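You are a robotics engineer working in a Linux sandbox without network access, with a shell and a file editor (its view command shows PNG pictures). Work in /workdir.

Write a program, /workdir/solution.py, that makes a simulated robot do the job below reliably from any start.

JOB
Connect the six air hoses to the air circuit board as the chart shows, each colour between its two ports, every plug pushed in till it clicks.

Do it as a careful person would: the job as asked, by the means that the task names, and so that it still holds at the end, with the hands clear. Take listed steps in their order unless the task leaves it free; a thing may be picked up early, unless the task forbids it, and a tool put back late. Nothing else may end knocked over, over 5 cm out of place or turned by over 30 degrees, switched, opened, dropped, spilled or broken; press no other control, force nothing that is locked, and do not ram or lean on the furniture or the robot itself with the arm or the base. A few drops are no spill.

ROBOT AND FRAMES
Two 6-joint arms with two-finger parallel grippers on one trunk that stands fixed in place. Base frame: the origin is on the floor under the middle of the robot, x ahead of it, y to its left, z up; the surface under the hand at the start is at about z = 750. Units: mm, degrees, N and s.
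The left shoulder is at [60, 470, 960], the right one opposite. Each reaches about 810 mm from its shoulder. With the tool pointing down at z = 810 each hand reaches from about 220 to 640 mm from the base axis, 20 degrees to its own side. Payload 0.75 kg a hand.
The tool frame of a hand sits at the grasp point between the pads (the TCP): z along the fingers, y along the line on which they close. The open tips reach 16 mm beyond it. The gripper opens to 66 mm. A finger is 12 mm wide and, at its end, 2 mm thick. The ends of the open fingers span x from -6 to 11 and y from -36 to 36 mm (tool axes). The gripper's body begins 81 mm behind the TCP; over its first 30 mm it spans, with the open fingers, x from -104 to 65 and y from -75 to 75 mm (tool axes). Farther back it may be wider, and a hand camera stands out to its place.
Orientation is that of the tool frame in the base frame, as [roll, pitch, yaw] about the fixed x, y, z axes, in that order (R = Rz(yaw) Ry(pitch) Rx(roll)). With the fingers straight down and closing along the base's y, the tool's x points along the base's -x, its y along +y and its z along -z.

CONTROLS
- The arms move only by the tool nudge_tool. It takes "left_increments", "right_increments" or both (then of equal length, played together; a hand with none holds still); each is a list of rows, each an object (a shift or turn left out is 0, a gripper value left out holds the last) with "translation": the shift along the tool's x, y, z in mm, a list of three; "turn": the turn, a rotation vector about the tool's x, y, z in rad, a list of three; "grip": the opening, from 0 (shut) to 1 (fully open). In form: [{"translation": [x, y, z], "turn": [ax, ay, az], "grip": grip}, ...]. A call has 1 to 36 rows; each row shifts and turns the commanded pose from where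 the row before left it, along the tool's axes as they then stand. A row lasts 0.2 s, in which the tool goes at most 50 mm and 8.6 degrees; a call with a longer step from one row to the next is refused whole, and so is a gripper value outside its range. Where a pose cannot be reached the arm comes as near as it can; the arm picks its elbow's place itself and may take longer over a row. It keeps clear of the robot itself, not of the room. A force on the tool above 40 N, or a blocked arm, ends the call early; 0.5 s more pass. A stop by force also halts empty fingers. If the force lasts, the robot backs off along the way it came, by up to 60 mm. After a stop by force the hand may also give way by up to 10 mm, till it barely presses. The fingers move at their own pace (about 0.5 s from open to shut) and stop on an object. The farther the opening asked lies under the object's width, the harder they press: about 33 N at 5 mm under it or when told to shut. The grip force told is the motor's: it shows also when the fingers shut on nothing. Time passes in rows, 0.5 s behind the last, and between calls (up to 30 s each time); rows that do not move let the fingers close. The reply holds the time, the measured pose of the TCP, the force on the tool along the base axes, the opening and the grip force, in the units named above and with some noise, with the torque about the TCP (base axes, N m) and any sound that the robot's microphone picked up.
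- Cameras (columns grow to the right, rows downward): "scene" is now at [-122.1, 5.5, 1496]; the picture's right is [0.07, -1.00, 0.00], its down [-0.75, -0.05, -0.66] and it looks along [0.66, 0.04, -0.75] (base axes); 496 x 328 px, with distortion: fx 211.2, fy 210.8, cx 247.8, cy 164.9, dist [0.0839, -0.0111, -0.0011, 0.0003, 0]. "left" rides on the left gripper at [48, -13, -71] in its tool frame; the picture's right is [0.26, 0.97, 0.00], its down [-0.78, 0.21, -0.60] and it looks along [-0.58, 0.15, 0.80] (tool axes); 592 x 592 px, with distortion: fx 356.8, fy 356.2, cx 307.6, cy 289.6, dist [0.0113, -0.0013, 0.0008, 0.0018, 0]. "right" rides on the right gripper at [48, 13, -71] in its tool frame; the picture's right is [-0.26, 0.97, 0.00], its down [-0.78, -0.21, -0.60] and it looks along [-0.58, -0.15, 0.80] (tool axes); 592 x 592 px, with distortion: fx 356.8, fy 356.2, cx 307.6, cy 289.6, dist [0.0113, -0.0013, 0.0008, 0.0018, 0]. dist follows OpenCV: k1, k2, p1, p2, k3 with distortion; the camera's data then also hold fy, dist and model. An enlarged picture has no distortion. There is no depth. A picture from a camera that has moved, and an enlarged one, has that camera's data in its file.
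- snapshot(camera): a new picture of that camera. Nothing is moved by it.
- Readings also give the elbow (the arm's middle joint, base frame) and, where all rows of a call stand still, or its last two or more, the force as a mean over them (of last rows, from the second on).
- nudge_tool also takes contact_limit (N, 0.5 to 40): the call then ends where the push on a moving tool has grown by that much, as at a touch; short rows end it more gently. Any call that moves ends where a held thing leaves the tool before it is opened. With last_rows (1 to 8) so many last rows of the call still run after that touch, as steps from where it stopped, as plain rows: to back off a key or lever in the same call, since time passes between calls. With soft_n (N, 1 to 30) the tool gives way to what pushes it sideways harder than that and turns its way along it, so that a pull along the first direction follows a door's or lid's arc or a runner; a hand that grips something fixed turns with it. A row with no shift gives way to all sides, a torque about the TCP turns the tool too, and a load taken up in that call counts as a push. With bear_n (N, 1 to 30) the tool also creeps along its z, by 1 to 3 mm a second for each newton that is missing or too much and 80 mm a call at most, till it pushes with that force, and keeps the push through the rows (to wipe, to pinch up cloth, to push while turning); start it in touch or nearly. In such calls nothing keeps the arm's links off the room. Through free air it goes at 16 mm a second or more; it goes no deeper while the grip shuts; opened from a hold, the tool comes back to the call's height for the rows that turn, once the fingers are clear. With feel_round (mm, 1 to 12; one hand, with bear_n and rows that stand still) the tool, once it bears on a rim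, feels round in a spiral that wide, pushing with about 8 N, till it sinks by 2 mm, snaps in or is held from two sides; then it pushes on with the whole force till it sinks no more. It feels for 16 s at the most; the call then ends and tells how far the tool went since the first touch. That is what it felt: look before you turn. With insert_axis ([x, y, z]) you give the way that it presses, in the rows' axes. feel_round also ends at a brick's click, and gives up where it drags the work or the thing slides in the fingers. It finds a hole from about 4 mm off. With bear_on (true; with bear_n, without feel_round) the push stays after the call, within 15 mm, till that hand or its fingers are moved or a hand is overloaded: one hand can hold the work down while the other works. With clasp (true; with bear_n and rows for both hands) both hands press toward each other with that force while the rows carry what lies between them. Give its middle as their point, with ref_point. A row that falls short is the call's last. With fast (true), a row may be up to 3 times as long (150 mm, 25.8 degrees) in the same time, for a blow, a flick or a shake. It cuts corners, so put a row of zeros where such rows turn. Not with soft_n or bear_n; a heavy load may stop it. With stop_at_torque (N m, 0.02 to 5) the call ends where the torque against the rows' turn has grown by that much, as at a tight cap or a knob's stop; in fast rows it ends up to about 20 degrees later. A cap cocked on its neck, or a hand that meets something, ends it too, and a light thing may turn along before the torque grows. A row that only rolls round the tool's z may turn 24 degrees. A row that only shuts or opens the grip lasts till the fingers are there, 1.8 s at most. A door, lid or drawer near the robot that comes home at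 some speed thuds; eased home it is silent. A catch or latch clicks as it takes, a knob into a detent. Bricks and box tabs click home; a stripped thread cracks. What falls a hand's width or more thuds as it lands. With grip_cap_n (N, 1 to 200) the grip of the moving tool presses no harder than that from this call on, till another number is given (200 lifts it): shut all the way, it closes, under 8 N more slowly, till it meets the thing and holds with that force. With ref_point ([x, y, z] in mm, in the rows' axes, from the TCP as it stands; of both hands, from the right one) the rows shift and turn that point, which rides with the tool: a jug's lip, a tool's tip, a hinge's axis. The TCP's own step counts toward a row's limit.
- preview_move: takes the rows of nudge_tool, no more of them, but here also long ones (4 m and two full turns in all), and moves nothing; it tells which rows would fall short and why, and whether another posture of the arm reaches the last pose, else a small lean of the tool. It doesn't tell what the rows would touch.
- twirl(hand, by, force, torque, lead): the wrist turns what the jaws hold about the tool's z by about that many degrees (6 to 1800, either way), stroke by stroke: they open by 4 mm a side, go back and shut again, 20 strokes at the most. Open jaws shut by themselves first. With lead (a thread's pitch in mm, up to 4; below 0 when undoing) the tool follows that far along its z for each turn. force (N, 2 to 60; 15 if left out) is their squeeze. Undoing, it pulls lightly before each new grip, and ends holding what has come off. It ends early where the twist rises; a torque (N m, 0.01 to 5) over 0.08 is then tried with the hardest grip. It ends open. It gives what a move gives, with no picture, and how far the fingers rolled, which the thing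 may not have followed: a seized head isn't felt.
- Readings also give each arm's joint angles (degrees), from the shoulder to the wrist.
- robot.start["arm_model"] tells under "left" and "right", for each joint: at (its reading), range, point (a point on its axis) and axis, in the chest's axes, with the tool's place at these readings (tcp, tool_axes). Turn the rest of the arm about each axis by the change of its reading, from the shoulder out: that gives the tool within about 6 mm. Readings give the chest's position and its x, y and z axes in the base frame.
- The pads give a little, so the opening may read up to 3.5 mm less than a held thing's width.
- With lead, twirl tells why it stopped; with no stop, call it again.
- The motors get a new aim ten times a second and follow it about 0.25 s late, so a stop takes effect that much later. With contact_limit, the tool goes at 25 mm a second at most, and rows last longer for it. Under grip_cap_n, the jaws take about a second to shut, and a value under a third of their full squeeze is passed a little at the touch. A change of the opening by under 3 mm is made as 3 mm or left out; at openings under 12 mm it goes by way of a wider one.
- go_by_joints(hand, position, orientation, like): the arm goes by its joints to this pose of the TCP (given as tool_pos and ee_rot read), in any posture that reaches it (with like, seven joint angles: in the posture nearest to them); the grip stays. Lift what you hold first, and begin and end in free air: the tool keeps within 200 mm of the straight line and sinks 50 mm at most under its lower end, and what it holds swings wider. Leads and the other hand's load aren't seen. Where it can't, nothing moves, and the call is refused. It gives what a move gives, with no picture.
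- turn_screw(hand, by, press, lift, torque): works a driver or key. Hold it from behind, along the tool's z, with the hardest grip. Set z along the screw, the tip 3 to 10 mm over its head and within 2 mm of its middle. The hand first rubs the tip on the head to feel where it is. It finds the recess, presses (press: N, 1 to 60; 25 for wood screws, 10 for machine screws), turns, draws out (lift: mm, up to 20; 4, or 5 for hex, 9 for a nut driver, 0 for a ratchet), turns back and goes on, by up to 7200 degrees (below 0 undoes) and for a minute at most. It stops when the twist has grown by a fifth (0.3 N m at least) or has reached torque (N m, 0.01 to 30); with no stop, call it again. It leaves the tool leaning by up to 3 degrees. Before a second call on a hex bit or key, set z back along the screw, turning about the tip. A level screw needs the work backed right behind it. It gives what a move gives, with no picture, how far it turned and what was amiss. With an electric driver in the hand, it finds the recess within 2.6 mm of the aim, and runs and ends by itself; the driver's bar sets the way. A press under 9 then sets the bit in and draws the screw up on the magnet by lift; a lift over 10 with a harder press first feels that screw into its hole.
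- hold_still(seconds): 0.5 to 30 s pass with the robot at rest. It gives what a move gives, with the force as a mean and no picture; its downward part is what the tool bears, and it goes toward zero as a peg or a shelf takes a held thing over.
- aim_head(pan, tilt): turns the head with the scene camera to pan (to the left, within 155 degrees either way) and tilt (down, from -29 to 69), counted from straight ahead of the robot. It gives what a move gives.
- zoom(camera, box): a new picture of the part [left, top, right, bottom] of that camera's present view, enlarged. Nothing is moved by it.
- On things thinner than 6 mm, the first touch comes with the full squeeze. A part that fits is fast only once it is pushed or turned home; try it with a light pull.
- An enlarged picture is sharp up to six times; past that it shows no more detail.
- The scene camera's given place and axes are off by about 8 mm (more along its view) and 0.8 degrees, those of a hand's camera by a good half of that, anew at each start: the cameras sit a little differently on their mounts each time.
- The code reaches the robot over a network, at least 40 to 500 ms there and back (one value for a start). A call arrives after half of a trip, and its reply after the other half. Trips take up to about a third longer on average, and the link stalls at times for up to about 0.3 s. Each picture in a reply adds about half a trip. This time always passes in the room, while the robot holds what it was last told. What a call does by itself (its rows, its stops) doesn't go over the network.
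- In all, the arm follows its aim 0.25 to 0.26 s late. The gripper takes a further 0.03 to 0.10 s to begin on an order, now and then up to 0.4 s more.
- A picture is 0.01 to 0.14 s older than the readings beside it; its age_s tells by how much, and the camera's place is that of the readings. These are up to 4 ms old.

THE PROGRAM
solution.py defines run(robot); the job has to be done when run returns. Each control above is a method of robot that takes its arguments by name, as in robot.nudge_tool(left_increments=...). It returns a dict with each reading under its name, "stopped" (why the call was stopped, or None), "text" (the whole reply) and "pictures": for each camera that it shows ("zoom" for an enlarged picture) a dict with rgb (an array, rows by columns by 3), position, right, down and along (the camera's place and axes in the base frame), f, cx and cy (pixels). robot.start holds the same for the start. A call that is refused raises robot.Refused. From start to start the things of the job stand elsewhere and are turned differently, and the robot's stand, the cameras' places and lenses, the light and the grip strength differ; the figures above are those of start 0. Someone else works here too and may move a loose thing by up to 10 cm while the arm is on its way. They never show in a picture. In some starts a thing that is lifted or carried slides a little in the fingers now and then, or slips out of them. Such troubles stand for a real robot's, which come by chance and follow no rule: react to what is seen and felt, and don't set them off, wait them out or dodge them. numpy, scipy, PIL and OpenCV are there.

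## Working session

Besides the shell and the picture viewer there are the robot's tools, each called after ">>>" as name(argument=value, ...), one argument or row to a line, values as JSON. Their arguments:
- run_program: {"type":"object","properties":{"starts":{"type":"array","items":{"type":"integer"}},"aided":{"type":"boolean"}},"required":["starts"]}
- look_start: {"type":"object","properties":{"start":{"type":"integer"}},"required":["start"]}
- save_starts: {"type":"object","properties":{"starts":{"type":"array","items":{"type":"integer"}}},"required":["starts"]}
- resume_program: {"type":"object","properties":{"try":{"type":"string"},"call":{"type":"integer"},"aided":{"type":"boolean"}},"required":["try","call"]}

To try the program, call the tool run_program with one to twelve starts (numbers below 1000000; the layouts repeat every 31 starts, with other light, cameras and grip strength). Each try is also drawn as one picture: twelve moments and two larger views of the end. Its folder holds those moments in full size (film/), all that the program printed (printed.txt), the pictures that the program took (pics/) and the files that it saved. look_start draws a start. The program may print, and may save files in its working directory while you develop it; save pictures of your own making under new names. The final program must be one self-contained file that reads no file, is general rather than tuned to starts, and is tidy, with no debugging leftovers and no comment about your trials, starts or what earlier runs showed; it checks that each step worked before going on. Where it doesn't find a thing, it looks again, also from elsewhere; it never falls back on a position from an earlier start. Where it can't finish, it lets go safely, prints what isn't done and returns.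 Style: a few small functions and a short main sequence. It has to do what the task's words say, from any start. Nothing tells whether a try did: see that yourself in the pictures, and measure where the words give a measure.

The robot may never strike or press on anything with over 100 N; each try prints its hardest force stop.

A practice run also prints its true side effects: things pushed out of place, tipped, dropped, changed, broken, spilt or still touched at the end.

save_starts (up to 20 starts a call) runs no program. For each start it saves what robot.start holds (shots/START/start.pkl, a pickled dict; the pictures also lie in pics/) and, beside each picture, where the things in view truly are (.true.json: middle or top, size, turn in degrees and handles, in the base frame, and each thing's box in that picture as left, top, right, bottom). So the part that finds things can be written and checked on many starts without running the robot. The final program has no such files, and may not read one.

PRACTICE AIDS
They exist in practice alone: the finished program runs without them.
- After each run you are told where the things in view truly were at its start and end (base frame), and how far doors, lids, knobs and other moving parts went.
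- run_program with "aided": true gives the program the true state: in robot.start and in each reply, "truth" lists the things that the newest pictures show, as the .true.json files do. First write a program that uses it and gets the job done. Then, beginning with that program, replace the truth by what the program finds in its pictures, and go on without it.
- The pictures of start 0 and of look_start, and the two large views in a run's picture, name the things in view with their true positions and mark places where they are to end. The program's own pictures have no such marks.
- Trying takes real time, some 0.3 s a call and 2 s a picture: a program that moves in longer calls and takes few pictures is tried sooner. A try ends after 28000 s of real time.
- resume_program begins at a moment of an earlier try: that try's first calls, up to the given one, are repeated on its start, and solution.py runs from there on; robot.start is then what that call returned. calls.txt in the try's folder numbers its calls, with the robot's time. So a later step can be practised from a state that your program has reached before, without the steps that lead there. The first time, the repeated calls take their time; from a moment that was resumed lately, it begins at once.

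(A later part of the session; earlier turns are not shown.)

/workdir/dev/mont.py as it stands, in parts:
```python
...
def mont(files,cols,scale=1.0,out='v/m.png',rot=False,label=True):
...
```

```bash
cd /workdir && cat src/d_arm.py src/e_plug.py
```

```text
# ---------------------------------------------------------------- the arms

TOOL_ON_WRIST = rot("y", -90) @ DOWN
# By how many degrees its aim has to lead each joint when it turns back and forth.
LEADS = np.array([(-0.2, -2.1, -0.55, -0.2, -0.2, -0.2), (0.2, 0.5, 0.5, 0.2, 0.2, 0.2)])
EASY = np.array([(-130, -30, 50, -90, 25, -150), (130, 85, 140, 90, 110, 150)])
MARGIN = np.array([20, 15, 25, 60, 15, 22])            # beyond the easy range of each joint
STIFFNESS = np.array([2.6, 4, 5, 0.8, 1.5, 0.3])       # N m per degree
ERROR_SPREAD = np.array([2, 2, 2, 2, 2, 2, 12, 12, 4, 4, 4, 4, 0.4, 0.4, 0.4])


class Arm:
    """Moves one hand to true poses: it allows for joint friction and for the readings' error."""

    def __init__(self, robot, side):
        self.robot, self.side, self.sign = robot, side, 1 if side == "left" else -1
        model = robot.start["arm_model"][side]
        points = np.array(model["point"] + [model["tcp"]])[[1, 3, 5, 7]]
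        self.shoulder = points[0] + robot.start["chest position"]
        self.upper, self.fore, self.hand = norm(np.diff(points, axis=0), axis=1)
        self.error = np.zeros(15)       # of the six joints, the shoulder's place and the camera's mount
        self.leads = LEADS.copy()
        self.take_readings(robot.start)
        self.command = self.motor_pose(self.q + LEADS.mean(0))
        self.mount = inv(self.read) @ View(robot.start["pictures"][side], np.ones(3)).pose
        self.sightings = []
        self.snaps = 0

    def motor_pose(self, q):
        forearm = rot("ZY", (q[0], q[1] + q[2] - 90))
        wrist = self.shoulder + rot("ZY", q[:2])[:, 2] * self.upper + forearm[:, 0] * self.fore
        turn = forearm @ rot("XYX", q[3:]) @ TOOL_ON_WRIST
        return frame(turn, wrist + turn[:, 2] * self.hand)

    def motor_angles(self, pose):
        reach = pose[..., :3, 3] - pose[..., :3, 2] * self.hand - self.shoulder
        x, y, z = np.moveaxis(reach, -1, 0)
        cosine = (x * x + y * y + z * z - self.upper ** 2 - self.fore ** 2) / (2 * self.upper * self.fore)
        elbow = np.arccos(np.clip(cosine, -1, 1))
        lean = np.arctan2(np.hypot(x, y), z) - np.arctan2(self.fore * np.sin(elbow),
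                                                          self.upper + self.fore * np.cos(elbow))
        swing, lean, elbow = np.degrees([np.arctan2(y, x), lean, elbow])
        wrist = inv(rot("ZY", np.stack([swing, lean + elbow - 90], -1))) @ pose[..., :3, :3] @ TOOL_ON_WRIST.T
        return np.concatenate([np.stack([swing, lean, elbow], -1),
                               Rotation.from_matrix(wrist).as_euler("XYX", degrees=True)], -1)

    def true_pose(self, q, error):
        return shift(*error[6:9]) @ self.motor_pose(q + error[:6])

    def angles(self, pose):
        return self.motor_angles(shift(*-self.error[6:9]) @ pose) - self.error[:6]

    @property
    def pose(self):
        return self.true_pose(self.q, self.error)

    def strain(self, pose):
        """Zero where the arm holds this pose with ease, 1 or more where it cannot."""
        q = self.angles(pose)
        return (np.maximum(np.maximum(EASY[0] - q, q - EASY[1]) / MARGIN, 0) ** 2).sum(-1)

    def take_readings(self, reply):
        self.reply, self.joints = reply, reply[self.side + "_joint angles"]
        self.read = frame(rot("xyz", reply[self.side + "_ee_rot"]), reply[self.side + "_tool_pos"])
        self.q = self.motor_angles(self.read)
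        self.width = reply[self.side + "_gripper_width"]

    def rows(self, commands):
        """The rows that take the commanded pose through these joint angles."""
        rows, poses = [], [self.command, *map(self.motor_pose, commands)]
        for start, goal in itertools.pairwise(poses):
            step = untwist(inv(start) @ goal)
            count = int(max(norm(step[:3]) / 48, norm(step[3:]) / 8.4)) + 1
            for k in range(count):
                along = twist(np.r_[0, 0, 0, step[3:] * k / count])[:3, :3]
                rows.append({"translation": (step[:3] @ along / count).tolist(),
                             "turn": np.radians(step[3:] / count).tolist()})
        return rows

    def send(self, commands, grip=None):
        """Plays these commanded joint angles; tells whether that went without a stop."""
        rows = self.rows(commands)
        if grip is not None:
            rows[0]["grip"] = grip
        for first in range(0, len(rows), 36):
            self.take_readings(self.robot.nudge_tool(**{self.side + "_increments": rows[first:first + 36]}))
            self.snaps += "snap" in self.reply["text"]
            if self.reply["stopped"] or "short" in self.reply["text"]:
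                note("STOP", self.side, [l[:150] for l in self.reply["text"].split("\n") if "stopped" in l or "short" in l])
                self.reset()
                return False
        self.command = self.motor_pose(commands[-1])
        return True

    def reset(self):
        """Gives the motors a known aim at the place where the arm is."""
        command = self.motor_pose(self.q + LEADS.mean(0))
        angles = Rotation.from_matrix(command[:3, :3]).as_euler("xyz", degrees=True)
        self.leads, self.command = LEADS.copy(), self.read
        with contextlib.suppress(self.robot.Refused):
            self.take_readings(self.robot.go_by_joints(hand=self.side, position=command[:3, 3].tolist(),
                                                       orientation=angles.tolist(), like=self.joints))
            self.command = command

    def follow(self, path, grip=None, free=True, extra=0.0):
        """Goes through these joint angles, leading each joint; in free air it learns the leads."""
        forth = np.clip(np.diff([self.q, *path], axis=0) / 0.08 + 0.5, 0, 1)
        done = self.send(path + self.leads[0] * (1 - forth) + self.leads[1] * forth + extra, grip)
        if done and free:
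            miss = np.clip(path[-1] - self.q, -1, 1)
            self.leads += 0.7 * np.array([1 - forth[-1], forth[-1]]) * miss
        return done

    def yielding(self, hold, force):
        """The angles by which the joints give way when the held plug is pushed along its axis."""
        plug = self.pose @ hold
        advances = [(inv(plug) @ self.true_pose(self.q + turn, self.error) @ hold)[0, 3] for turn in 0.01 * np.eye(6)]
        return force * np.array(advances) / np.radians(0.01) / 1000 / STIFFNESS

    def rest(self, grip=None, extra=0.0):
        """Holds still, with no joint about to move."""
        return self.send([self.q + self.leads.mean(0) + extra], grip)

    def move(self, goal, pace=30.0, grip=None, free=True):
        """Takes the TCP along a straight line; the hand spins the way that its wrist allows."""
        start, first, last = self.pose, self.q, self.angles(goal)
        count = int(max(norm(goal[:3, 3] - start[:3, 3]) / pace, abs(last - first)[3:].max() * 4 / pace)) + 1
        path = []
        for part in np.arange(1, count + 1) / count:
            q = first + (last - first) * part
            between = self.true_pose(q, self.error)
            between[:3, 3] = start[:3, 3] + (goal - start)[:3, 3] * part
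            path.append(np.r_[self.angles(between)[:3], q[3:]])
        return self.follow(np.array(path), grip, free)

    def camera(self, q, error):
        return self.true_pose(q, error) @ self.mount @ twist(error[9:])

    def look(self):
        view = View(self.robot.snapshot(camera=self.side)["pictures"][self.side])
        self.told = view.pose
        self.q = self.motor_angles(self.told @ inv(self.mount))
        view.pose = self.camera(self.q, self.error)
        return view

    def look_close(self, view, point, size):
        """An enlarged part of the view that was just taken, round a point."""
        middle = view.project(point)
        box = np.r_[middle - size / 2, middle + size / 2]
        close = View(self.robot.zoom(camera=self.side, box=box.tolist())["pictures"]["zoom"], view.mat)
        close.pose[:3, :3] = view.pose[:3, :3] @ self.told[:3, :3].T @ close.pose[:3, :3]
        close.pose[:3, 3] = view.pose[:3, 3]
        return close

    def calibrate(self, view, points, pixels, in_hand=False):
        """Fits the arm's errors to all sightings of known points, most closely to this new one, if it fits in."""
        sightings = [*self.sightings, (None if in_hand else self.q, points, pixels)]

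        def misses(error):
            found = []
            for q, points, pixels in sightings:
                view.pose = self.mount @ twist(error[9:]) if q is None else self.camera(q, error)
                found.append((view.project(points) - pixels).ravel())
            return np.concatenate([*found[:-1], 3 * found[-1]])
        before = misses(self.error)[-pixels.size:] / 3
        error = least_squares(lambda e: np.r_[misses(e) / 1.5, e / ERROR_SPREAD], self.error).x
        fits = len(points) > 0 and abs(misses(error)).max() < 9
        note("cal", self.side, len(points), abs(before).max(initial=0).round(1), abs(misses(error)).max(initial=0).round(1), fits)
        if fits:
            self.sightings, self.error = sightings, error
        view.pose = self.camera(self.q, self.error)
        return fits


FINGER_END = np.array([(8, 33, 15.3), (-4, 33, 15.3), (-10, 33, -5), (14, 42, -5)])


def finger_corners(view, mount):
    """The near corners of both open fingertips: points in the tool's frame, pixels, and how well they show."""
    view.pose, found = mount, []
    for outline in (FINGER_END, FINGER_END * (1, -1, 1)):
        pixels = view.project(outline)
        wedge = cv2.fillPoly(np.ones((51, 51), np.float32), [np.int32((pixels - pixels[0] + 25) * 16)], 0, shift=4)
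        blue = view.at(pixels[0] + grid(np.arange(-75, 76), np.arange(-75, 76), 0)[..., 1::-1])[..., 2]
        _, score, _, at = cv2.minMaxLoc(cv2.matchTemplate(blue.clip(0.45, 0.75), wedge, cv2.TM_CCOEFF_NORMED))
        found.append((outline[0], pixels[0] + at - 50, score))
    return map(np.array, zip(*found))


# ---------------------------------------------------------------- the plugs
# A plug's frame: origin at its tip, x along it toward the tip.

PAINT = {"black": (0.52, 0.4, 0.34), "yellow": (2.29, 1.56, 0.38), "blue": (0.53, 0.73, 1.16),
         "green": (0.62, 1.06, 0.54), "red": (1.75, 0.41, 0.37), "orange": (2.14, 0.9, 0.31),
         "brass": (1.05, 0.68, 0.3), "white": (2.3, 1.8, 1.45), "mat": (1.0, 1.0, 1.0), "shade": (0.5, 0.5, 0.5)}
COLOURS = list(PAINT)[:6]
PLUG_RADIUS = 6.0


def shares(rgb):
    """How far each pixel looks like each of the paints, from 0 to 1."""
    def looks(colour):
        return np.concatenate([chroma(colour), 0.09 * np.log(colour.sum(-1, keepdims=True) + 0.01)], -1)
    seen = looks(rgb)
    likes = np.stack([np.exp(-((seen - paint) ** 2).sum(-1) / 0.07 ** 2)
                      for paint in looks(np.array(list(PAINT.values()), np.float32))], -1)
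    return np.minimum(1.3 * likes / (likes.sum(-1, keepdims=True) + 0.01), 1)


def facing(poses, view):
    """These plug poses, rolled so that their z points toward the camera."""
    poses = np.array(poses)
    side = np.cross(view.pose[:3, 3] - poses[..., :3, 3], poses[..., :3, 0])
    poses[..., :3, 1] = side / norm(side, axis=-1, keepdims=True)
    poses[..., :3, 2] = np.cross(poses[..., :3, 0], poses[..., :3, 1])
    return poses


def patch(xs, ys, radius=0.0):
    points = grid(xs, ys, 0.0).reshape(-1, 3)
    points[:, 2] = np.sqrt(np.maximum(radius ** 2 - points[:, 1] ** 2, 0))
    return points


def arcs(x, radius, first, last, count):
    """Points round a plug on both sides, at angles counted from the side that faces the camera."""
    angles = np.radians(np.outer((1, -1), np.linspace(first, last, count)).ravel())
    return np.c_[np.full(2 * count, x), radius * np.sin(angles), radius * np.cos(angles)]


# Patches on and beside a plug, each rated by its shares of the plug's colour, brass and mat, plus a constant.
PLUG_LOOKS = ((patch(np.arange(-37, -19, 3.4), (-4.8, -2.4, 0, 2.4, 4.8), 6), (1, 0, 0, 0)),
              (patch(np.arange(-37, -19, 3.4), (-9, -7.2, 7.2, 9)), (-1.3, 0, 0, 1)),
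              (patch((-18, -15.5, -13), (-4.5, -2, 2, 4.5), 6), (-0.1, 1, 0, 0.1)),
              (patch((-49, -45, -41), (-1, 1), 2), (0.6, 0, 0, 0.4)),
              (patch((-48, -44), (-6.5, -5, 5, 6.5)), (-0.8, -0.3, 0, 1)),
              (patch((-9, -6, -3), (-5, -3.5, 0, 3.5, 5)), (-0.6, -0.8, 0, 1)),
              (patch((-40, -25, -10, 5), (-18, -13, 13, 18)), (0, 0, 0.9, 0.1)))
HELD_LOOKS = ((patch(np.arange(-37, -19, 3.4), (-3.5, 0, 3.5), 6), (1, 0, 0, 0)),
              (arcs(-38.5, 5.2, 80, 150, 5), (1, 0, 0, 0)),
              (arcs(-38, 7.2, 110, 150, 5), (-0.9, 0, 0, 1)),
              (patch((-46, -44), (-1.5, 1.5), 2.9), (0.7, 0, 0, 0.3)),
              (patch((-47, -45), (-5, -4, 4, 5)), (-0.7, 0, 0, 1)),
              (patch((-22, -20.5), (-3, 0, 3), 6), (0.7, 0, 0, 0.3)),
              (patch((-17.5, -15.5, -13.5), (-3, 0, 3), 6), (-0.25, 0.7, 0, 0.3)))


def plug_scores(view, colour, poses, looks=PLUG_LOOKS):
    """How well a plug of this colour at each of the poses explains the picture, up to 1."""
    layers = np.dstack([view.shares[..., [COLOURS.index(colour), 6]], view.shares[..., 8:].sum(-1).clip(0, 1)])
    poses, scores = facing(poses, view), 1
    for points, weights in looks:
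        pixels = view.project(points @ poses[:, :3, :3].transpose(0, 2, 1) + poses[:, None, :3, 3])
        seen = cv2.remap(layers, pixels.astype(np.float32), None, cv2.INTER_LINEAR).mean(1)
        scores = scores * np.maximum(seen @ weights[:3] + weights[3], 0.01)
    return scores


def climb(score, pose, steps, rounds):
    """Tries all combinations of these shifts and turns about a plug's middle, in ever finer steps."""
    for _ in range(rounds):
        moves = np.array(list(itertools.product(*[(-2 * s, -s, 0, s, 2 * s) if s else (0,) for s in steps])))
        poses = pose @ shift(-23) @ twist(moves) @ shift(23)
        scores = score(poses)
        pose, steps = poses[scores.argmax()], np.divide(steps, 2)
    return pose, scores.max()


def find_plugs(view, colour, xs, ys):
    """The plugs of this colour that lie on the table within these bounds, with their scores."""
    plane = grid(np.arange(*xs, 2.0), np.arange(*ys, 2.0), TABLE_Z + PLUG_RADIUS)
    own = cv2.remap(view.shares[..., COLOURS.index(colour)], view.project(plane).astype(np.float32), None, 1)
    thick = cv2.GaussianBlur(own, (0, 0), 2) - cv2.GaussianBlur(own, (0, 0), 6)
    turns = np.array([frame(rot("z", yaw)) @ shift(x) for yaw in range(0, 360, 12) for x in (24, 29, 34)])
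    found = []
    for middle in plane[(thick > 0.25) & (thick == cv2.dilate(thick, np.ones((7, 7))))]:
        poses = shift(*middle) @ turns
        pose = poses[plug_scores(view, colour, poses).argmax()]
        found.append(climb(lambda tried: plug_scores(view, colour, tried), pose, (2, 1.5, 0, 0, 0, 6), 3))
    return [(pose, score) for pose, score in found if score > 0.1]


def plug_outline():
    """Points on the edges of a plug that is seen from behind, and the directions of these edges."""
    rings = np.vstack([arcs(-38, 6, 95, 145, 9), arcs(-19, 6, 4, 68, 9), arcs(-12, 6, 4, 68, 9)])
    sides = np.vstack([patch(np.linspace(-36, -20, 8), (-6, 6))]
                      + [patch([x], (-r, r)) for x, r in ((-45.5, 2.98), (-44.5, 3.15), (-43.5, 3.32))])
    return np.vstack([rings, sides]), np.vstack([np.cross((1, 0, 0), rings) / 6, 0 * sides + (1, 0, 0)])


def trace_edges(view, pose, spread):
    """Moves a plug's pose, by about `spread` at most, till its outline lies on the picture's edges."""
    points, tangents = plug_outline()
    scale = view.focal[0] / norm(apply(pose, (-25, 0, 0)) - view.pose[:3, 3])
    change = np.zeros(6)

    def outline(x, nudge=0.0):
        return view.project(apply(facing(pose @ shift(-27) @ twist(x) @ shift(27), view), points + nudge * tangents))
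    for reach in (1.5, 1.0, 0.6):
        pixels = outline(change)
        normals = (outline(change, 0.1) - pixels)[:, ::-1] * (1, -1)
        normals *= scale / norm(normals, axis=1, keepdims=True)
        offsets = np.arange(-reach, reach + 0.01, 0.05)
        seen = cv2.GaussianBlur(view.at(pixels[:, None] + offsets[:, None] * normals[:, None]), (9, 1), 2)
        slopes = norm(np.gradient(seen, axis=1), axis=-1) / (norm(seen, axis=-1).mean(1, keepdims=True) + 0.3)
        best = (slopes * np.exp(-0.5 * (offsets / reach) ** 2)).argmax(1)
        trust = np.clip(slopes[range(len(best)), best] / 0.03, 0, 1) * (abs(offsets[best]) < reach - 0.1)

        def misses(x):
            return trust * (((outline(x) - pixels) * normals).sum(1) / scale ** 2 - offsets[best])
        change = solve(misses, change, spread, reach / 5)
    return pose @ shift(-27) @ twist(change) @ shift(27), np.mean((abs(misses(change)) < 0.15) & (trust > 0.5))
```

```bash
cd /workdir && cat dev/x.py; echo -------; cat dev/r.py; echo ------; cat dev/mont.py dev/ld.py; ls dev
```

```text
import pickle
np.set_printoptions(precision=1,suppress=True,linewidth=170)
def hand(place,tilt,roll=0,yaw=0):
    return frame(rot('z',yaw)@rot('x',roll)@rot('y',-tilt)@DOWN,place)
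def scene(robot):
    v=View(robot.snapshot(camera='scene')['pictures']['scene']);zs=[]
    for x in (290,490):
        for y in (320,0,-320):
            px=v.project(grid([x-130,x+130],[y-180,y+180],756).reshape(-1,3))
            zs.append(View(robot.zoom(camera='scene',box=[*px.min(0).tolist(),*px.max(0).tolist()])['pictures']['zoom'],v.mat))
    return v,zs
def cal(a,sg,board):
    vs=[]
    for k,p in enumerate([((-190,100*sg,100),30,0,0),((-130,170*sg,120),15,0,0),((-100,40*sg,50),35,-20*sg,0),((-80,220*sg,45),25,0,-20*sg)]):
        a.move(board@hand(*p));v=a.look();vs.append(v.rgb)
        if k==0:
            m=find_mouths(v,board,70);ports=name_mouths(v,board,m);pts,px=apply(board,PORTS[ports]),v.project(apply(board,m))
        else: pts,px=sight_ports(v,board,19)
        print(len(pts),round(a.calibrate(v,pts,px),1),end='; ')
    v.rgb=np.max(vs,0);pts,px,sc=finger_corners(v,a.mount);print('fingers',(sc*100).round(),a.calibrate(v,pts,px,True),a.error)
def grasp_pose(tilt,s=-27):
    h=hand((0,0,0),tilt);low=apply(h,(8,0,15.3))[2];h[2,3]=-6-low
    c=apply(h,(2,0,0));h[0,3]=s-c[0]-c[2]*np.tan(np.radians(tilt))
    return h
def level(p): return frame(rot('z',heading(p)),p[:3,3])
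SV=[]
def steps(a,g,way,ds,hold=np.eye(4)):
    out=[]
    for d in ds:
        gg=g@shift(*np.multiply(way,-d));goal=a.angles(gg@inv(hold));e0=goal-a.q
        a.move(gg@inv(hold),pace=15 if norm((a.pose@hold-gg)[:3,3])>8 else 1.2)
        SV.append((d,goal,e0,goal-a.q,a.leads.copy()));out.append(untwist(inv(gg)@a.pose@hold)[:3])
    return np.array(out)
def held(a,colour,hold):
    v=a.look();c=a.look_close(v,apply(a.pose@hold,(-27,0,0)),190);c.pose=inv(a.pose)@c.pose
    h,s=climb(lambda P:plug_scores(c,colour,P,HELD_LOOKS),hold,(2,0.7,1.5,0,3,0),3)
    h,s=max((trace_edges(c,x,np.array([5,2,5,1,10,5])) for x in (hold,h)),key=lambda r:r[1])
    h,s=trace_edges(c,h,np.array([5,2,5,1,10,5]))
    print('held',untwist(inv(hold)@h),round(s,2))
    return v,h
def setup(robot):
    L,R=arms=[Arm(robot,s) for s in('left','right')]
    for a,sg in zip(arms,(1,-1)): a.move(hand((330,400*sg,1100),0));a.reset()
    robot.aim_head(pan=0,tilt=52)
    v,zs=scene(robot);board,_=match_blocks(v,shift(550,0,788),120);board=fit_board(zs[3:],board);print(board[:3,3],heading(board))
    return L,R,zs,board
def pick(L,p,colour,tilt):
    G=grasp_pose(tilt)
    L.move(shift(z=50)@p@G,grip=0.38);v=L.look();x,y=(p@shift(-23))[:2,3]
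    c=find_plugs(v,colour,(x-40,x+40),(y-40,y+40));print([(q[:3,3],heading(q),s) for q,s in c])
    p=max(c,key=lambda p:p[1])[0]
    print(steps(L,p,(0,0,-1),(30,22,14),inv(G)).ravel())
    L.move(shift(z=-4)@p@G,pace=6,free=False);print((L.pose-p@G)[:3,3],L.reply[L.side+'_force'])
    L.send([L.q+L.leads[1]*(0,1,0,0,0,0)],grip=0);print(L.reply[L.side+'_gripper_width'])
    L.move(shift(z=45)@L.pose,pace=15)
    return held(L,colour,inv(G))[1]
-------

def resume(robot,path):
    board,port,hold,error,mount,leads,command,model,side=pickle.load(open(path,'rb'))
    a=Arm.__new__(Arm);a.robot,a.side=robot,side
    m=model[side];points=np.array(m["point"]+[m["tcp"]])[[1,3,5,7]]
    a.shoulder=points[0]+robot.start["chest position"];a.upper,a.fore,a.hand=norm(np.diff(points,axis=0),axis=1)
    a.error,a.leads,a.command,a.mount,a.sightings=error,leads,command,mount,[]
    a.take_readings(robot.start)
    return a,board,port,hold
def jac(a,q):
    p=a.motor_pose(q);J=[]
    for k in range(6):
        d=np.zeros(6);d[k]=0.01;p2=a.motor_pose(q+d)
        J.append(np.r_[(p2-p)[:3,3]/1000,Rotation.from_matrix(p2[:3,:3]@p[:3,:3].T).as_rotvec()]/np.radians(0.01))
    return np.array(J).T
def cmdq(a): return a.motor_angles(a.command)
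def torques(a): return jac(a,a.q).T@np.r_[a.reply[a.side+'_force'],a.reply[a.side+'_moment']]
def extra(a):
    return '\n'.join(l for l in a.reply['text'].split('\n') if not l.startswith(('left','right','chest','head')))
------
import sys,cv2,numpy as np
def mont(files,cols,scale=1.0,out='v/m.png',rot=False,label=True):
    ims=[]
    for f in files:
        im=cv2.imread(f) if isinstance(f,str) else f
        if rot: im=im[::-1,::-1].copy()
        im=cv2.resize(im,None,fx=scale,fy=scale,interpolation=cv2.INTER_AREA if scale<1 else cv2.INTER_CUBIC)
        if label and isinstance(f,str): cv2.putText(im,f[-28:],(3,12),0,0.4,(0,255,255),1)
        ims.append(im)
    h=max(i.shape[0] for i in ims);w=max(i.shape[1] for i in ims)
    rows=(len(ims)+cols-1)//cols
    M=np.zeros((rows*h,cols*w,3),np.uint8)
    for k,i in enumerate(ims):
        M[k//cols*h:k//cols*h+i.shape[0],k%cols*w:k%cols*w+i.shape[1]]=i
    cv2.imwrite(out,M)
if __name__=='__main__':
    mont(sys.argv[4:],int(sys.argv[1]),float(sys.argv[2]),sys.argv[3])
from lib import *
import pickle,json,glob,time
from mont import mont
np.set_printoptions(precision=2,suppress=True,linewidth=170)
def pic(f):
    p=json.load(open(f.replace('.png','.json')));p['rgb']=cv2.imread(f)[...,::-1];return p
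def draw(v,pose,im=None):
    im=np.clip(v.rgb*v.mat-6,0,255).astype('u1')[...,::-1].copy() if im is None else im
    for x in v.project(apply(facing(pose,v),np.vstack([plug_outline()[0],arcs(-1,2.7,0,180,12),arcs(-46,2.9,0,180,10)]))): cv2.circle(im,tuple(int(u*4) for u in x),6,(255,0,255),-1,shift=2)
    return im
an1.py
an2.py
an3.py
an4.py
an5.py
base.py
col.py
e1.py
e10.py
e11.py
e2.py
e3.py
e4.py
e5.py
e6.py
e7.py
e8.py
e9.py
kin.py
ld.py
lib.py
meas.py
meas2.py
meas3.py
meas4.py
meas5.py
meas6.py
mk.sh
mont.py
r.py
sfm.py
t1.py
t2.py
t3.py
t4.py
t5.py
t6.py
t7.py
x.py
```

```bash
cd /workdir && for f in e7 e8 e9 e10 e11; do echo "--- $f"; cat dev/$f.py; done; cat runs/025_start5/printed.txt | head -60; cat shots/2/*scene*.true.json 2>/dev/null | head -c 3000; ls shots/2 shots/2/pics
```

```text
--- e7
def run(robot):
    L,board,port,hold=resume(robot,'/workdir/runs/017_start5/log.pkl')
    L.move(shift(-25,0,15)@L.pose)
    q0=cmdq(L);rng=np.random.default_rng(0);D=[];T=[]
    for k in range(24):
        L.send([q0+rng.uniform(-1,1,6)*(0.4,1.3,0.7,0.5,0.5,0.5)]*1)
        L.take_readings(robot.hold_still(seconds=0.6))
        D.append(cmdq(L)-L.q);T.append(torques(L))
    D,T=np.array(D),np.array(T)
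    np.set_printoptions(precision=2)
    for i in range(6):
        k,b=np.polyfit(D[:,i],T[:,i],1);print(i,round(k,3),round(b,3),np.std(T[:,i]-k*D[:,i]-b).round(3),D[:,i].min().round(2),D[:,i].max().round(2))
    print(jac(L,L.q))
    pickle.dump((D,T),open('log.pkl','wb'))
--- e8
def run(robot):
    L,board,port,hold=resume(robot,'/workdir/runs/017_start5/log.pkl')
    L.move(shift(-40,0,30)@L.pose);L.send([cmdq(L)],grip=1);L.move(shift(0,-60,40)@L.pose)
    g=hand((400,-130,790),20);L.move(shift(z=30)@g,grip=0)
    L.move(shift(z=-18)@g);L.move(shift(z=-30)@g,pace=3,free=False)
    log=[]
    def go(c):
        L.send([c]);L.take_readings(robot.hold_still(seconds=0.5))
        log.append((cmdq(L),L.q.copy(),np.r_[L.reply['right_force'],L.reply['right_moment']],jac(L,L.q)))
        return L.reply['right_force']
    c=cmdq(L)
    for k in range(14):
        c=c+(0,0.4,0.3,0,0,0);f=go(c);print(L.pose[:3,3],f)
        if f[2]>24:break
    for j,amp in ((0,1.5),(2,1.2),(3,1.5),(4,1.5)):
        for s in (0.33,0.67,1,0.5,0,-0.5,-1,-0.5,0):
            f=go(c+np.eye(6)[j]*amp*s)
        print(j,L.pose[:3,3],f)
    pickle.dump(log,open('log.pkl','wb'))
--- e9
def run(robot):
    L,board,port,hold=resume(robot,'/workdir/runs/017_start5/log.pkl')
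    K=np.array([2.6,4,5,0.8,1.5,0.3]);line=port@shift(0,-1,0);I=np.zeros(3)
    def state(q): 
        P=inv(line)@L.true_pose(q,L.error)@hold;return np.r_[apply(P,(-3,0,0))+(3,0,0),np.degrees(P[1:3,0])]
    for F,yaw,pitch in [(f,0,0) for f in (0,2,4,6,8,10,10,25,10,32,10,40,10,48,10)]:
        now=state(L.q)
        if now[0]>2: I[1]=now[1];I[2]=np.clip(I[2]-0.3*now[2],-3,3)
        J=np.array([state(L.q+0.01*e)-now for e in np.eye(6)]).T/0.01
        free=np.array([1,0,1,1,1,1.]);W=np.array([1,1,1,0.5,0.5])
        def ik(dx): A=J*free*W[:,None];return free*np.linalg.solve(A.T@A+0.01*np.eye(6),A.T@(dx*W))
        dq=ik(np.array([1.0,I[1]-now[1],I[2]-now[2],yaw-now[3],pitch-now[4]]))
        tau=J[0]*F/17.45
        lead=LEADS.mean(0)+np.clip(dq/0.05,-1,1)*(LEADS[1]-LEADS[0])/2
        L.send([L.q+dq+lead+tau/K])
        print(F,state(L.q),L.reply[L.side+'_force'],extra(L)[12:160])
        if L.reply['stopped']: L.reset()
        if F>20: hold=held(L,'yellow',hold)[1];print(state(L.q))
        if 'click' in L.reply['text']: break
--- e10
def run(robot):
    L,board,port,hold=resume(robot,'/workdir/runs/017_start5/log.pkl')
    K=np.array([2.6,4,5,0.8,1.5,0.3]);line=port@shift(0,0.1,0);log=[]
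    def state(q): 
        P=inv(line)@L.true_pose(q,L.error)@hold;return np.r_[P[:3,3],np.degrees(P[1:3,0])]
    bias=np.array([0,-0.8,0,0,0,0.]);half=np.array([0.15,0,0.4,0.2,0.25,0.15])
    def step(goal,F=0,gain=0):
        now=state(L.q);q0=L.q
        J=np.array([state(L.q+0.01*e)-now for e in np.eye(6)]).T/0.01
        free=np.array([1,0,1,1,1,1.]);W=np.array([1,1,1,0.3,0.3])
        A=J*free*W[:,None];dq=free*np.linalg.solve(A.T@A+0.02*np.eye(6),A.T@((np.r_[goal,0,0]-now)*W))
        c=L.q+dq+bias+np.clip(dq/0.05,-1,1)*half+J[0]*F/17.45/K
        L.send([c]);log.append((gain,F,q0,dq,c,L.q,J,goal,state(L.q)))
        bias[:]+=gain*free*np.clip(q0+dq-L.q,-0.6,0.6)
        return state(L.q)[:3]
    rng=np.random.default_rng(1)
    for gain in (0,0.5):
        for k in range(7):
            o=rng.uniform(-2,2,2)
            print(gain,np.array([step(np.r_[x,o],0,gain)[1:]-o for x in (-14,-14,-12.5,-11,-9.5,-8,-6.5)]).T.ravel())
    for o in ((1.5,0),(-1.5,0),(0,1.5),(0,-1.5),(2.3,0),(-2.3,0),(0,2.3),(0,-2.3)):
        for x in (-5,-5,-3.5,-2): a=step(np.r_[x,o],0,0.5)
        r=[a]
        for F in (2,4,7): r.append(step(np.r_[r[-1][0]+1,o if F<7 else r[-1][1:]],F))
        print(o,*r)
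        step(np.r_[-2,r[-1][1:]],-2)
    held(L,'yellow',hold)
    pickle.dump(log,open('log.pkl','wb'))
--- e11
import re
def run(robot):
    L,R=arms=[Arm(robot,s) for s in('left','right')]
    for a,sg in zip(arms,(1,-1)): a.move(hand((330,400*sg,1100),0));a.reset()
    def short(g):
        rows=[];c=L.command
        for p in (shift(180)@g,g):
            s=untwist(inv(c)@p);c=p;rows.append({'translation':s[:3].tolist(),'turn':np.radians(s[3:]).tolist()})
        r=robot.preview_move(left_increments=rows)
        m=re.search(r'row 2.*short by ([\d.]+)',r['text'])
        return float(m[1]) if m else 0
    for grip in (0.35,):
      L.send([cmdq(L)],grip=grip)
      for yaw in (-90,-70,-110):
        for t in (0,15,30):
            print(grip,yaw,t,[150+short(hand((150,100,z),t,r*np.sign(yaw),yaw)) for z in (755,768,780) for r in (0,10,20,30)])
    print([150+short(hand((150,y,768),20,0,-90)) for y in (450,350,250,150,50,-50,-100)])
    print([150+short(hand((150,200,z),20,0,-90)) for z in (790,800,820,840,860)])
0 [-2.  -2.1 -2.2 -0.2 -0.2] [2.5, 2.0, 1.4] 
2 [-1.5 -1.5 -1.7  0.1 -0.1] [-6.8, -7.1, 1.1] 
4 [-0.1  0.1  0.4  0.1 -0. ] [-8.7, -6.1, 0.5] 
6 [1.7 0.8 0.1 0.3 0.2] [-1.0, 8.3, 5.3] 
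8 [ 2.6  0.6 -0.1  0.2  0.2] [-14.3, -4.6, 2.6] 
10 [4.8 0.6 0.3 0.2 0.1] [-20.6, -12.1, -0.2] 
10 [5.  0.6 0.2 0.2 0.1] [-12.7, 0.0, 4.9] 
25 [ 6.1  1.1 -0.3  0.6  0.3] [-32.5, -5.3, 2.2] 
held [-0.1  0.  -0.1  0.   0.4  0.1] 0.72
[ 6.5  1.  -0.4  0.8 -0.2]
10 [ 5.9  1.1 -0.1  0.2 -0.2] [-21.5, -7.5, 4.1] 
32 [11.8  1.   1.7  1.1  1.3] [-31.2, -0.1, -3.8] 
heard: snap
held [ 2.1 -0.  -0.9 -0.  -3.4  1.5] 0.63
[14.4  1.1  0.6  2.4  4.7]
10 [14.2  1.2  0.   0.5  0.6] [-26.7, -15.3, 2.0] 
40 [15.   0.9  0.4  0.7  0.6] [-4.3, -5.3, -0.2] 
stops so far: 1, the hardest at 40 N
stopped in row 2 (right hand): the force on the tool passed its limit at 40 N (the readings are from after the
held [-2.  -0.   0.5  0.  -0.4 -0.5] 0.64
[13.3  1.   0.5  0.1  1. ]
10 [13.4  0.9  0.2  0.1  0.3] [-21.1, -10.5, 5.5] 
stops so far: 1, the hardest at 40 N
48 [21.4  0.9  3.6  1.3  2.5] [-6.2, -7.4, -0.3] 
stops so far: 2, the hardest at 40 N
stopped in row 2 (right hand): the force on the tool passed its limit at 40 N (the readings are from after the
held [-8.7  0.2 -1.6 -0.  -1.7  0.1] 0.62
[12.9  1.2  1.5  1.2  4.2]
10 [13.5  0.8  0.1  0.2  1.1] [-16.2, -3.2, 8.4] 
stops so far: 2, the hardest at 40 N
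shots/2:
pics
start.pkl

shots/2/pics:
000_left.json
000_left.png
000_left.true.json
000_right.json
000_right.png
000_right.true.json
000_scene.json
000_scene.png
000_scene.true.json
```

View /workdir/start0/pics/000_scene.png

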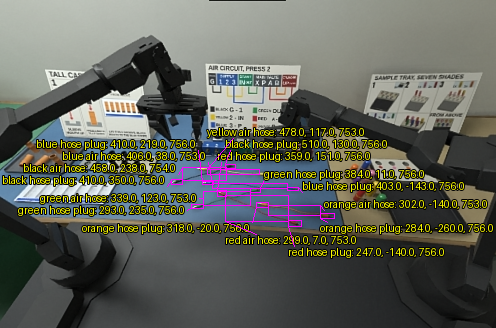

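```bash
cd /workdir && python3 - <<'E'
import json
d=json.load(open('shots/2/pics/000_scene.true.json'))
print(type(d), list(d.keys()) if isinstance(d,dict) else len(d))
t=d['things'] if isinstance(d,dict) and 'things' in d else d
for x in t: print(json.dumps(x)[:420])
E
cat dev/t5.py dev/t6.py dev/t7.py; cat dev/e6.py; ls runs; cat runs/027_start2/calls.txt | head
```

```text
<class 'dict'> ['time_s', 'things']
{"name": "green air hose", "centre": [219.0, 4.0, 753.0], "corners": [[226.0, 104.0, 756.0], [226.0, 104.0, 756.0], [212.0, -96.0, 756.0], [212.0, -96.0, 756.0]], "top_z": 756.0, "box": [182, 226, 230, 244]}
{"name": "green hose plug", "centre": [227.0, 125.0, 756.0], "size": [12.0, 12.0, 46.0], "yaw": -178.0, "tilt": 90, "foot_top_z": [750.0, 762.0], "box": [169, 242, 182, 248]}
{"name": "orange air hose", "centre": [345.0, -284.0, 753.0], "corners": [[345.0, -384.0, 756.0], [343.0, -184.0, 756.0], [343.0, -184.0, 756.0], [345.0, -384.0, 756.0]], "top_z": 756.0, "box": [240, 181, 275, 195]}
{"name": "orange hose plug", "centre": [343.0, -163.0, 756.0], "size": [12.0, 12.0, 46.0], "yaw": -10.0, "tilt": 90, "foot_top_z": [750.0, 762.0], "box": [230, 194, 240, 198]}
{"name": "orange hose plug", "centre": [346.0, -405.0, 756.0], "size": [12.0, 12.0, 46.0], "yaw": -175.0, "tilt": 90, "foot_top_z": [750.0, 762.0]}
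{"name": "red air hose", "centre": [313.0, -96.0, 753.0], "corners": [[330.0, -230.0, 756.0], [295.0, 38.0, 756.0], [295.0, 38.0, 756.0], [330.0, -230.0, 756.0]], "top_z": 756.0, "box": [195, 193, 249, 221]}
{"name": "red hose plug", "centre": [293.0, 59.0, 756.0], "size": [12.0, 12.0, 46.0], "yaw": -176.0, "tilt": 90, "foot_top_z": [750.0, 762.0], "box": [184, 221, 195, 227]}
{"name": "red hose plug", "centre": [332.0, -251.0, 756.0], "size": [12.0, 12.0, 46.0], "yaw": 151.0, "tilt": 90, "foot_top_z": [750.0, 762.0], "box": [249, 189, 257, 194]}
{"name": "black air hose", "centre": [456.0, 129.0, 754.0], "corners": [[456.0, 29.0, 757.0], [455.0, 229.0, 756.0], [455.0, 229.0, 756.0], [456.0, 29.0, 757.0]], "top_z": 757.0, "box": [144, 191, 189, 207]}
{"name": "black hose plug", "centre": [455.0, 250.0, 756.0], "size": [12.0, 12.0, 46.0], "yaw": 0.0, "tilt": 90, "foot_top_z": [750.0, 762.0], "box": [132, 206, 144, 211]}
{"name": "black hose plug", "centre": [456.0, 8.0, 756.0], "size": [12.0, 12.0, 46.0], "yaw": -90.0, "tilt": 88, "foot_top_z": [750.0, 763.0], "box": [189, 188, 199, 192]}
{"name": "blue air hose", "centre": [398.0, -151.0, 753.0], "corners": [[432.0, -308.0, 756.0], [365.0, 5.0, 756.0], [365.0, 5.0, 756.0], [432.0, -308.0, 756.0]], "top_z": 756.0, "box": [199, 173, 255, 205]}
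{"name": "blue hose plug", "centre": [361.0, 26.0, 756.0], "size": [12.0, 12.0, 46.0], "yaw": -169.0, "tilt": 90, "foot_top_z": [750.0, 762.0], "box": [190, 204, 199, 210]}
{"name": "blue hose plug", "centre": [436.0, -328.0, 756.0], "size": [12.0, 12.0, 46.0], "yaw": -169.0, "tilt": 90, "foot_top_z": [750.0, 762.0]}
{"name": "yellow air hose", "centre": [449.0, 24.0, 753.0], "corners": [[466.0, 143.0, 756.0], [466.0, 143.0, 756.0], [432.0, -95.0, 756.0], [432.0, -95.0, 756.0]], "top_z": 756.0, "box": [164, 186, 216, 198]}
{"name": "yellow hose plug", "centre": [468.0, 163.0, 756.0], "size": [12.0, 12.0, 46.0], "yaw": -8.0, "tilt": 90, "foot_top_z": [750.0, 762.0], "box": [153, 198, 165, 202]}
from lib import *
import pickle,time
from mont import mont
np.set_printoptions(precision=2,suppress=True,linewidth=170)
cols={c:[] for c in COLOURS+['brass','steel']}
for i in (2,5,9,14):
    st,log=pickle.load(open(f'runs/012_start{i}/log.pkl','rb'))
    v=View(log[0]['pictures']['scene'])
    zs=[View(r['pictures']['zoom'],v.mat) for r in log[1:]]
    t=time.time()
    for c in COLOURS:
        out=[]
        for z in zs:
            for p,s in find_plugs(z,c,(150,560),(-500,520)):
                out.append('(%d %d %d|%.2f)'%(*(p@shift(-23))[:2,3],heading(p),s))
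                if s>0.3:
                    for k,n in((0,c),(2,'brass')):cols[n].append(z.colours(apply(facing(p,z),PLUG_LOOKS[k][0])[None])[0])
        print(i,c,*out)
    print(time.time()-t)
for c in cols:
    if cols[c]:a=np.concatenate(cols[c]);print(c,np.median(a,0),chroma(a).std(0),np.percentile(a.sum(1),[10,50,90]))
from lib import *
import pickle
from mont import mont
ims=[]
pal=np.array([(0,0,0),(0,255,255),(255,60,0),(0,200,0),(0,0,255),(0,140,255),(255,0,255),(255,255,255),(150,130,120),(100,90,80)],np.float32)
for i,k in ((2,4),(5,1),(14,4)):
    st,log=pickle.load(open(f'runs/012_start{i}/log.pkl','rb'))
    v=View(log[0]['pictures']['scene']);z=View(log[1+k]['pictures']['zoom'],v.mat)
    sl=np.s_[150:324] if k==4 else np.s_[40:214]
    ims+=[log[1+k]['pictures']['zoom']['rgb'][sl][...,::-1].copy(),(z.shares@pal+(1-z.shares.sum(-1,keepdims=True))*(200,200,0)).astype('u1')[sl]]
mont(ims,2,1.9,'v/m.png')
from ld import *
board,p,hold,err,mount=pickle.load(open('runs/013_start5/log.pkl','rb'))
print(untwist(inv(rot('y',-25)@DOWN@np.eye(3) and np.eye(4)) ) if 0 else hold)
ims=[]
for n in (38,43,47,56):
    full=View(pic(f'runs/013_start5/pics/{n-1:03d}_left.png'));v=View(pic(f'runs/013_start5/pics/{n:03d}_zoom.png'),full.mat)
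    v.pose=mount@twist(err[9:])@inv(full.pose)@v.pose
    h=hold.copy();h[1,3]=0;t=time.time()
    h,s=climb(lambda P:plug_scores(v,'yellow',P,HELD_LOOKS),h,(2,1,1.5,0,4,3),3)
    print(full.mat,untwist(inv(hold)@h),s)
    h,s=trace_edges(v,h,np.array([5,2,5,1,10,5]))
    print('   ',untwist(inv(hold)@h),h[:3,3],h[:3,0],s,time.time()-t)
    ims.append(draw(v,h))
mont(ims,4,0.8,'v/m.png',rot=True)
def run(robot):
    L,board,port,hold=resume(robot,'/workdir/runs/017_start5/log.pkl')
    print(untwist(inv(port)@L.pose@hold),L.reply[L.side+'_force'])
    L.take_readings(robot.nudge_tool(right_increments=[{}]*10,bear_n=20,feel_round=2,insert_axis=hold[:3,0].tolist()))
    print(untwist(inv(port)@L.pose@hold),L.reply[L.side+'_force'],extra(L))
    held(L,'yellow',hold)
002_start1
004_start0
005_start0
006_start0
006_start7
007_start0
008_start0
008_start3
009_start0
009_start3
010_start0
011_start0
012_start14
012_start2
012_start5
012_start9
013_start5
014_start5
015_start5
016_start5
017_start5
018_start5
019_start5
020_start5
021_start5
022_start5
023_start5
024_start5
025_start5
026_start5
027_start2
028_start28
029_start28
1 3.0 s nudge_tool
2 3.8 s go_by_joints
3 5.4 s nudge_tool
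4 6.2 s go_by_joints
5 7.5 s aim_head
6 7.5 s snapshot
7 7.6 s zoom
8 7.7 s zoom
9 7.8 s zoom
10 7.9 s zoom
```

```bash
cd /workdir && python3 - <<'E'
import json,numpy as np,cv2,glob
# top-down maps of all layouts
col={'black':(0,0,0),'yellow':(0,200,220),'blue':(255,60,0),'green':(0,170,0),'red':(0,0,255),'orange':(0,130,255)}
ims=[]
names=set()
for i in range(31):
    T={}
    for f in glob.glob(f'shots/{i}/pics/*.true.json'):
        for t in json.load(open(f))['things']:
            T[(t['name'],tuple(t.get('centre',t.get('top',[0]))))]=t
    im=np.full((170,330,3),235,np.uint8)
    P=lambda p:(int((520-p[1])*0.32),int((650-p[0])*0.32))
    for (n,c),t in T.items():
        names.add(n)
        k=n.split()[0]
        if 'air hose' in n:
            cs=t['corners'];cv2.polylines(im,[np.int32([P(q) for q in cs])],True,col[k],1)
        elif 'plug' in n: cv2.circle(im,P(c),3,col[k],-1)
        elif 'corners' in t: cv2.polylines(im,[np.int32([P(q) for q in t['corners']])],True,(120,120,120),1)
    cv2.putText(im,str(i),(3,14),0,0.5,(0,0,0),1);cv2.line(im,P((175,500)),P((175,-500)),(150,150,150),1)
    ims.append(im)
import sys;sys.path.insert(0,'dev')
from mont import mont
mont(ims,5,1.0,'v/m.png');print(names)
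E
```

```text
{'red air hose', 'green hose plug', 'yellow hose plug', 'black air hose', 'black hose plug', 'orange air hose', 'green air hose', 'yellow air hose', 'red hose plug', 'orange hose plug', 'tall black liner', 'blue air hose', 'blue hose plug'}
```

View /workdir/v/m.png

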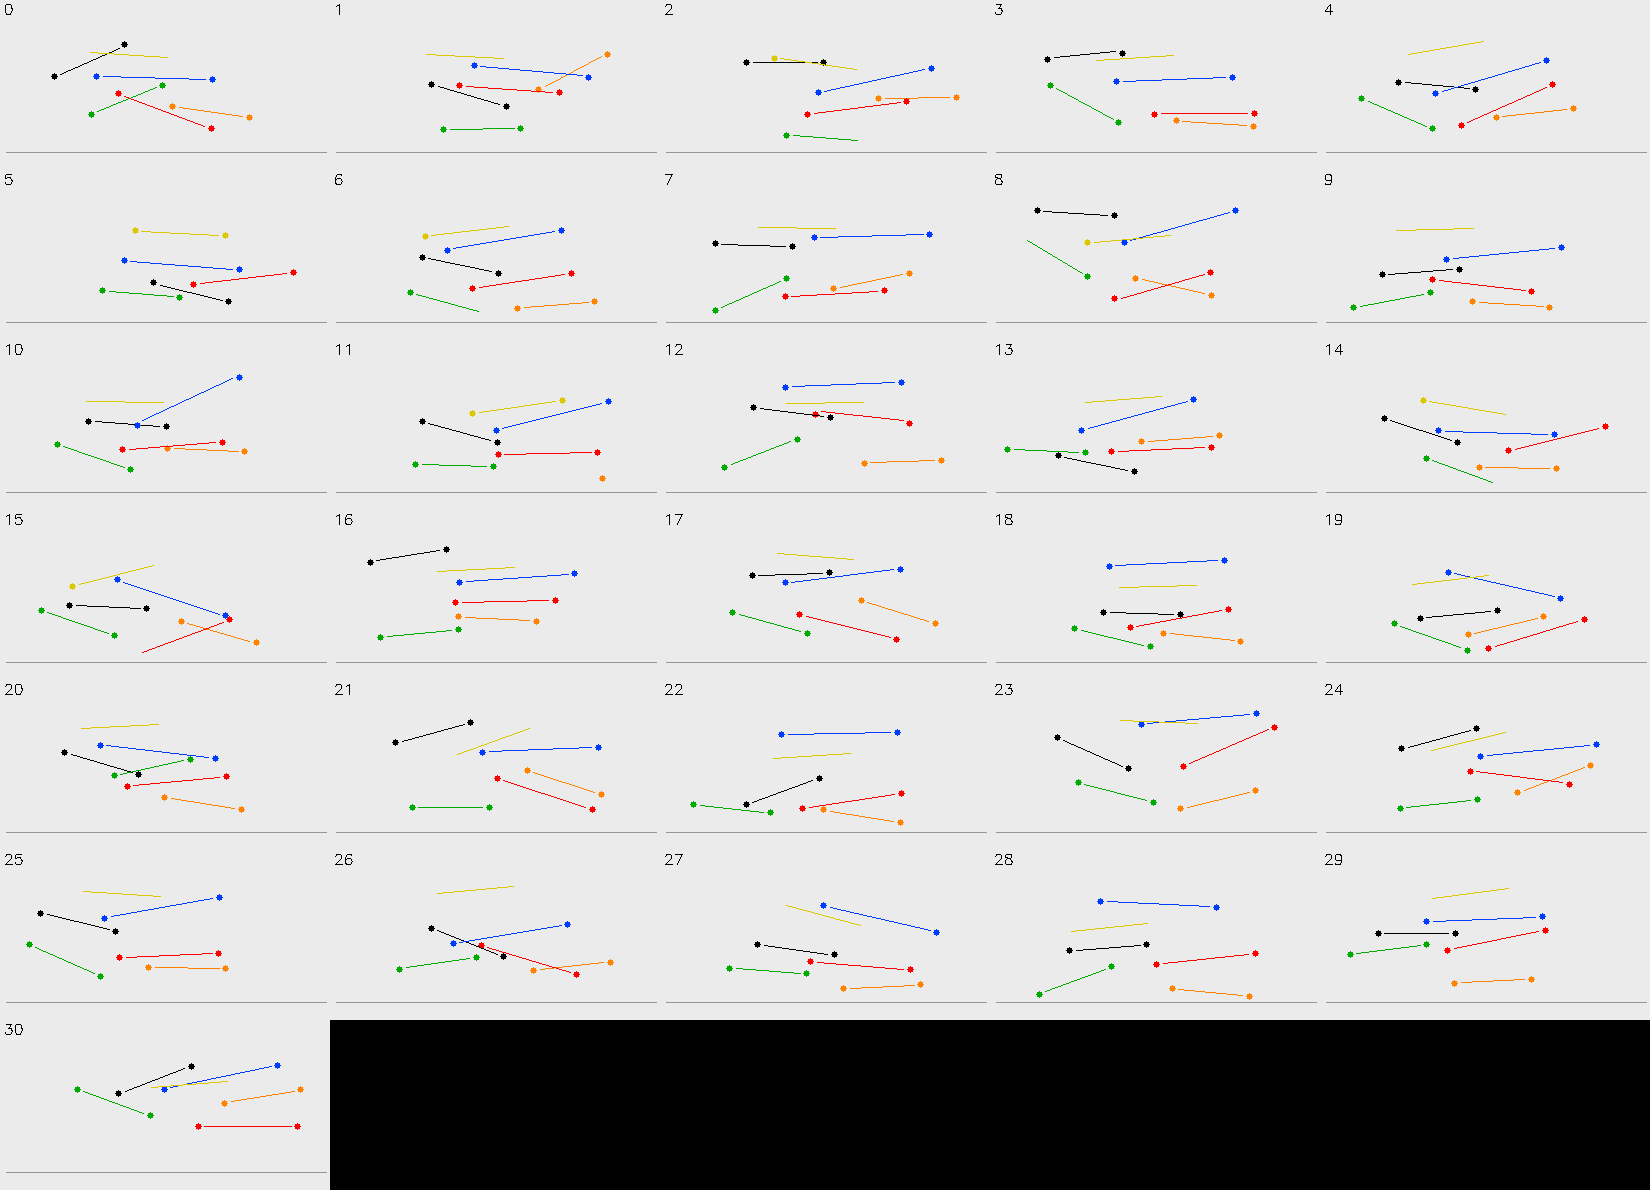

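```bash
cd /workdir && ls runs/027_start2/pics | head -30; ls runs/029_start28/pics | head; python3 - <<'E'
import sys;sys.path.insert(0,'dev')
from mont import mont
import glob
f=sorted(glob.glob('runs/027_start2/pics/*zoom.png'))
mont(f[3:6]+f[0:3],3,1.0,'v/m.png')
E
```

```text
000_left.json
000_left.png
000_right.json
000_right.png
000_scene.json
000_scene.png
007_scene.json
007_scene.png
008_zoom.json
008_zoom.png
009_zoom.json
009_zoom.png
010_zoom.json
010_zoom.png
011_zoom.json
011_zoom.png
012_zoom.json
012_zoom.png
013_zoom.json
013_zoom.png
014_scene.json
014_scene.png
015_zoom.json
015_zoom.png
017_scene.json
017_scene.png
018_zoom.json
018_zoom.png
020_scene.json
020_scene.png
000_left.json
000_left.png
000_right.json
000_right.png
000_scene.json
000_scene.png
```

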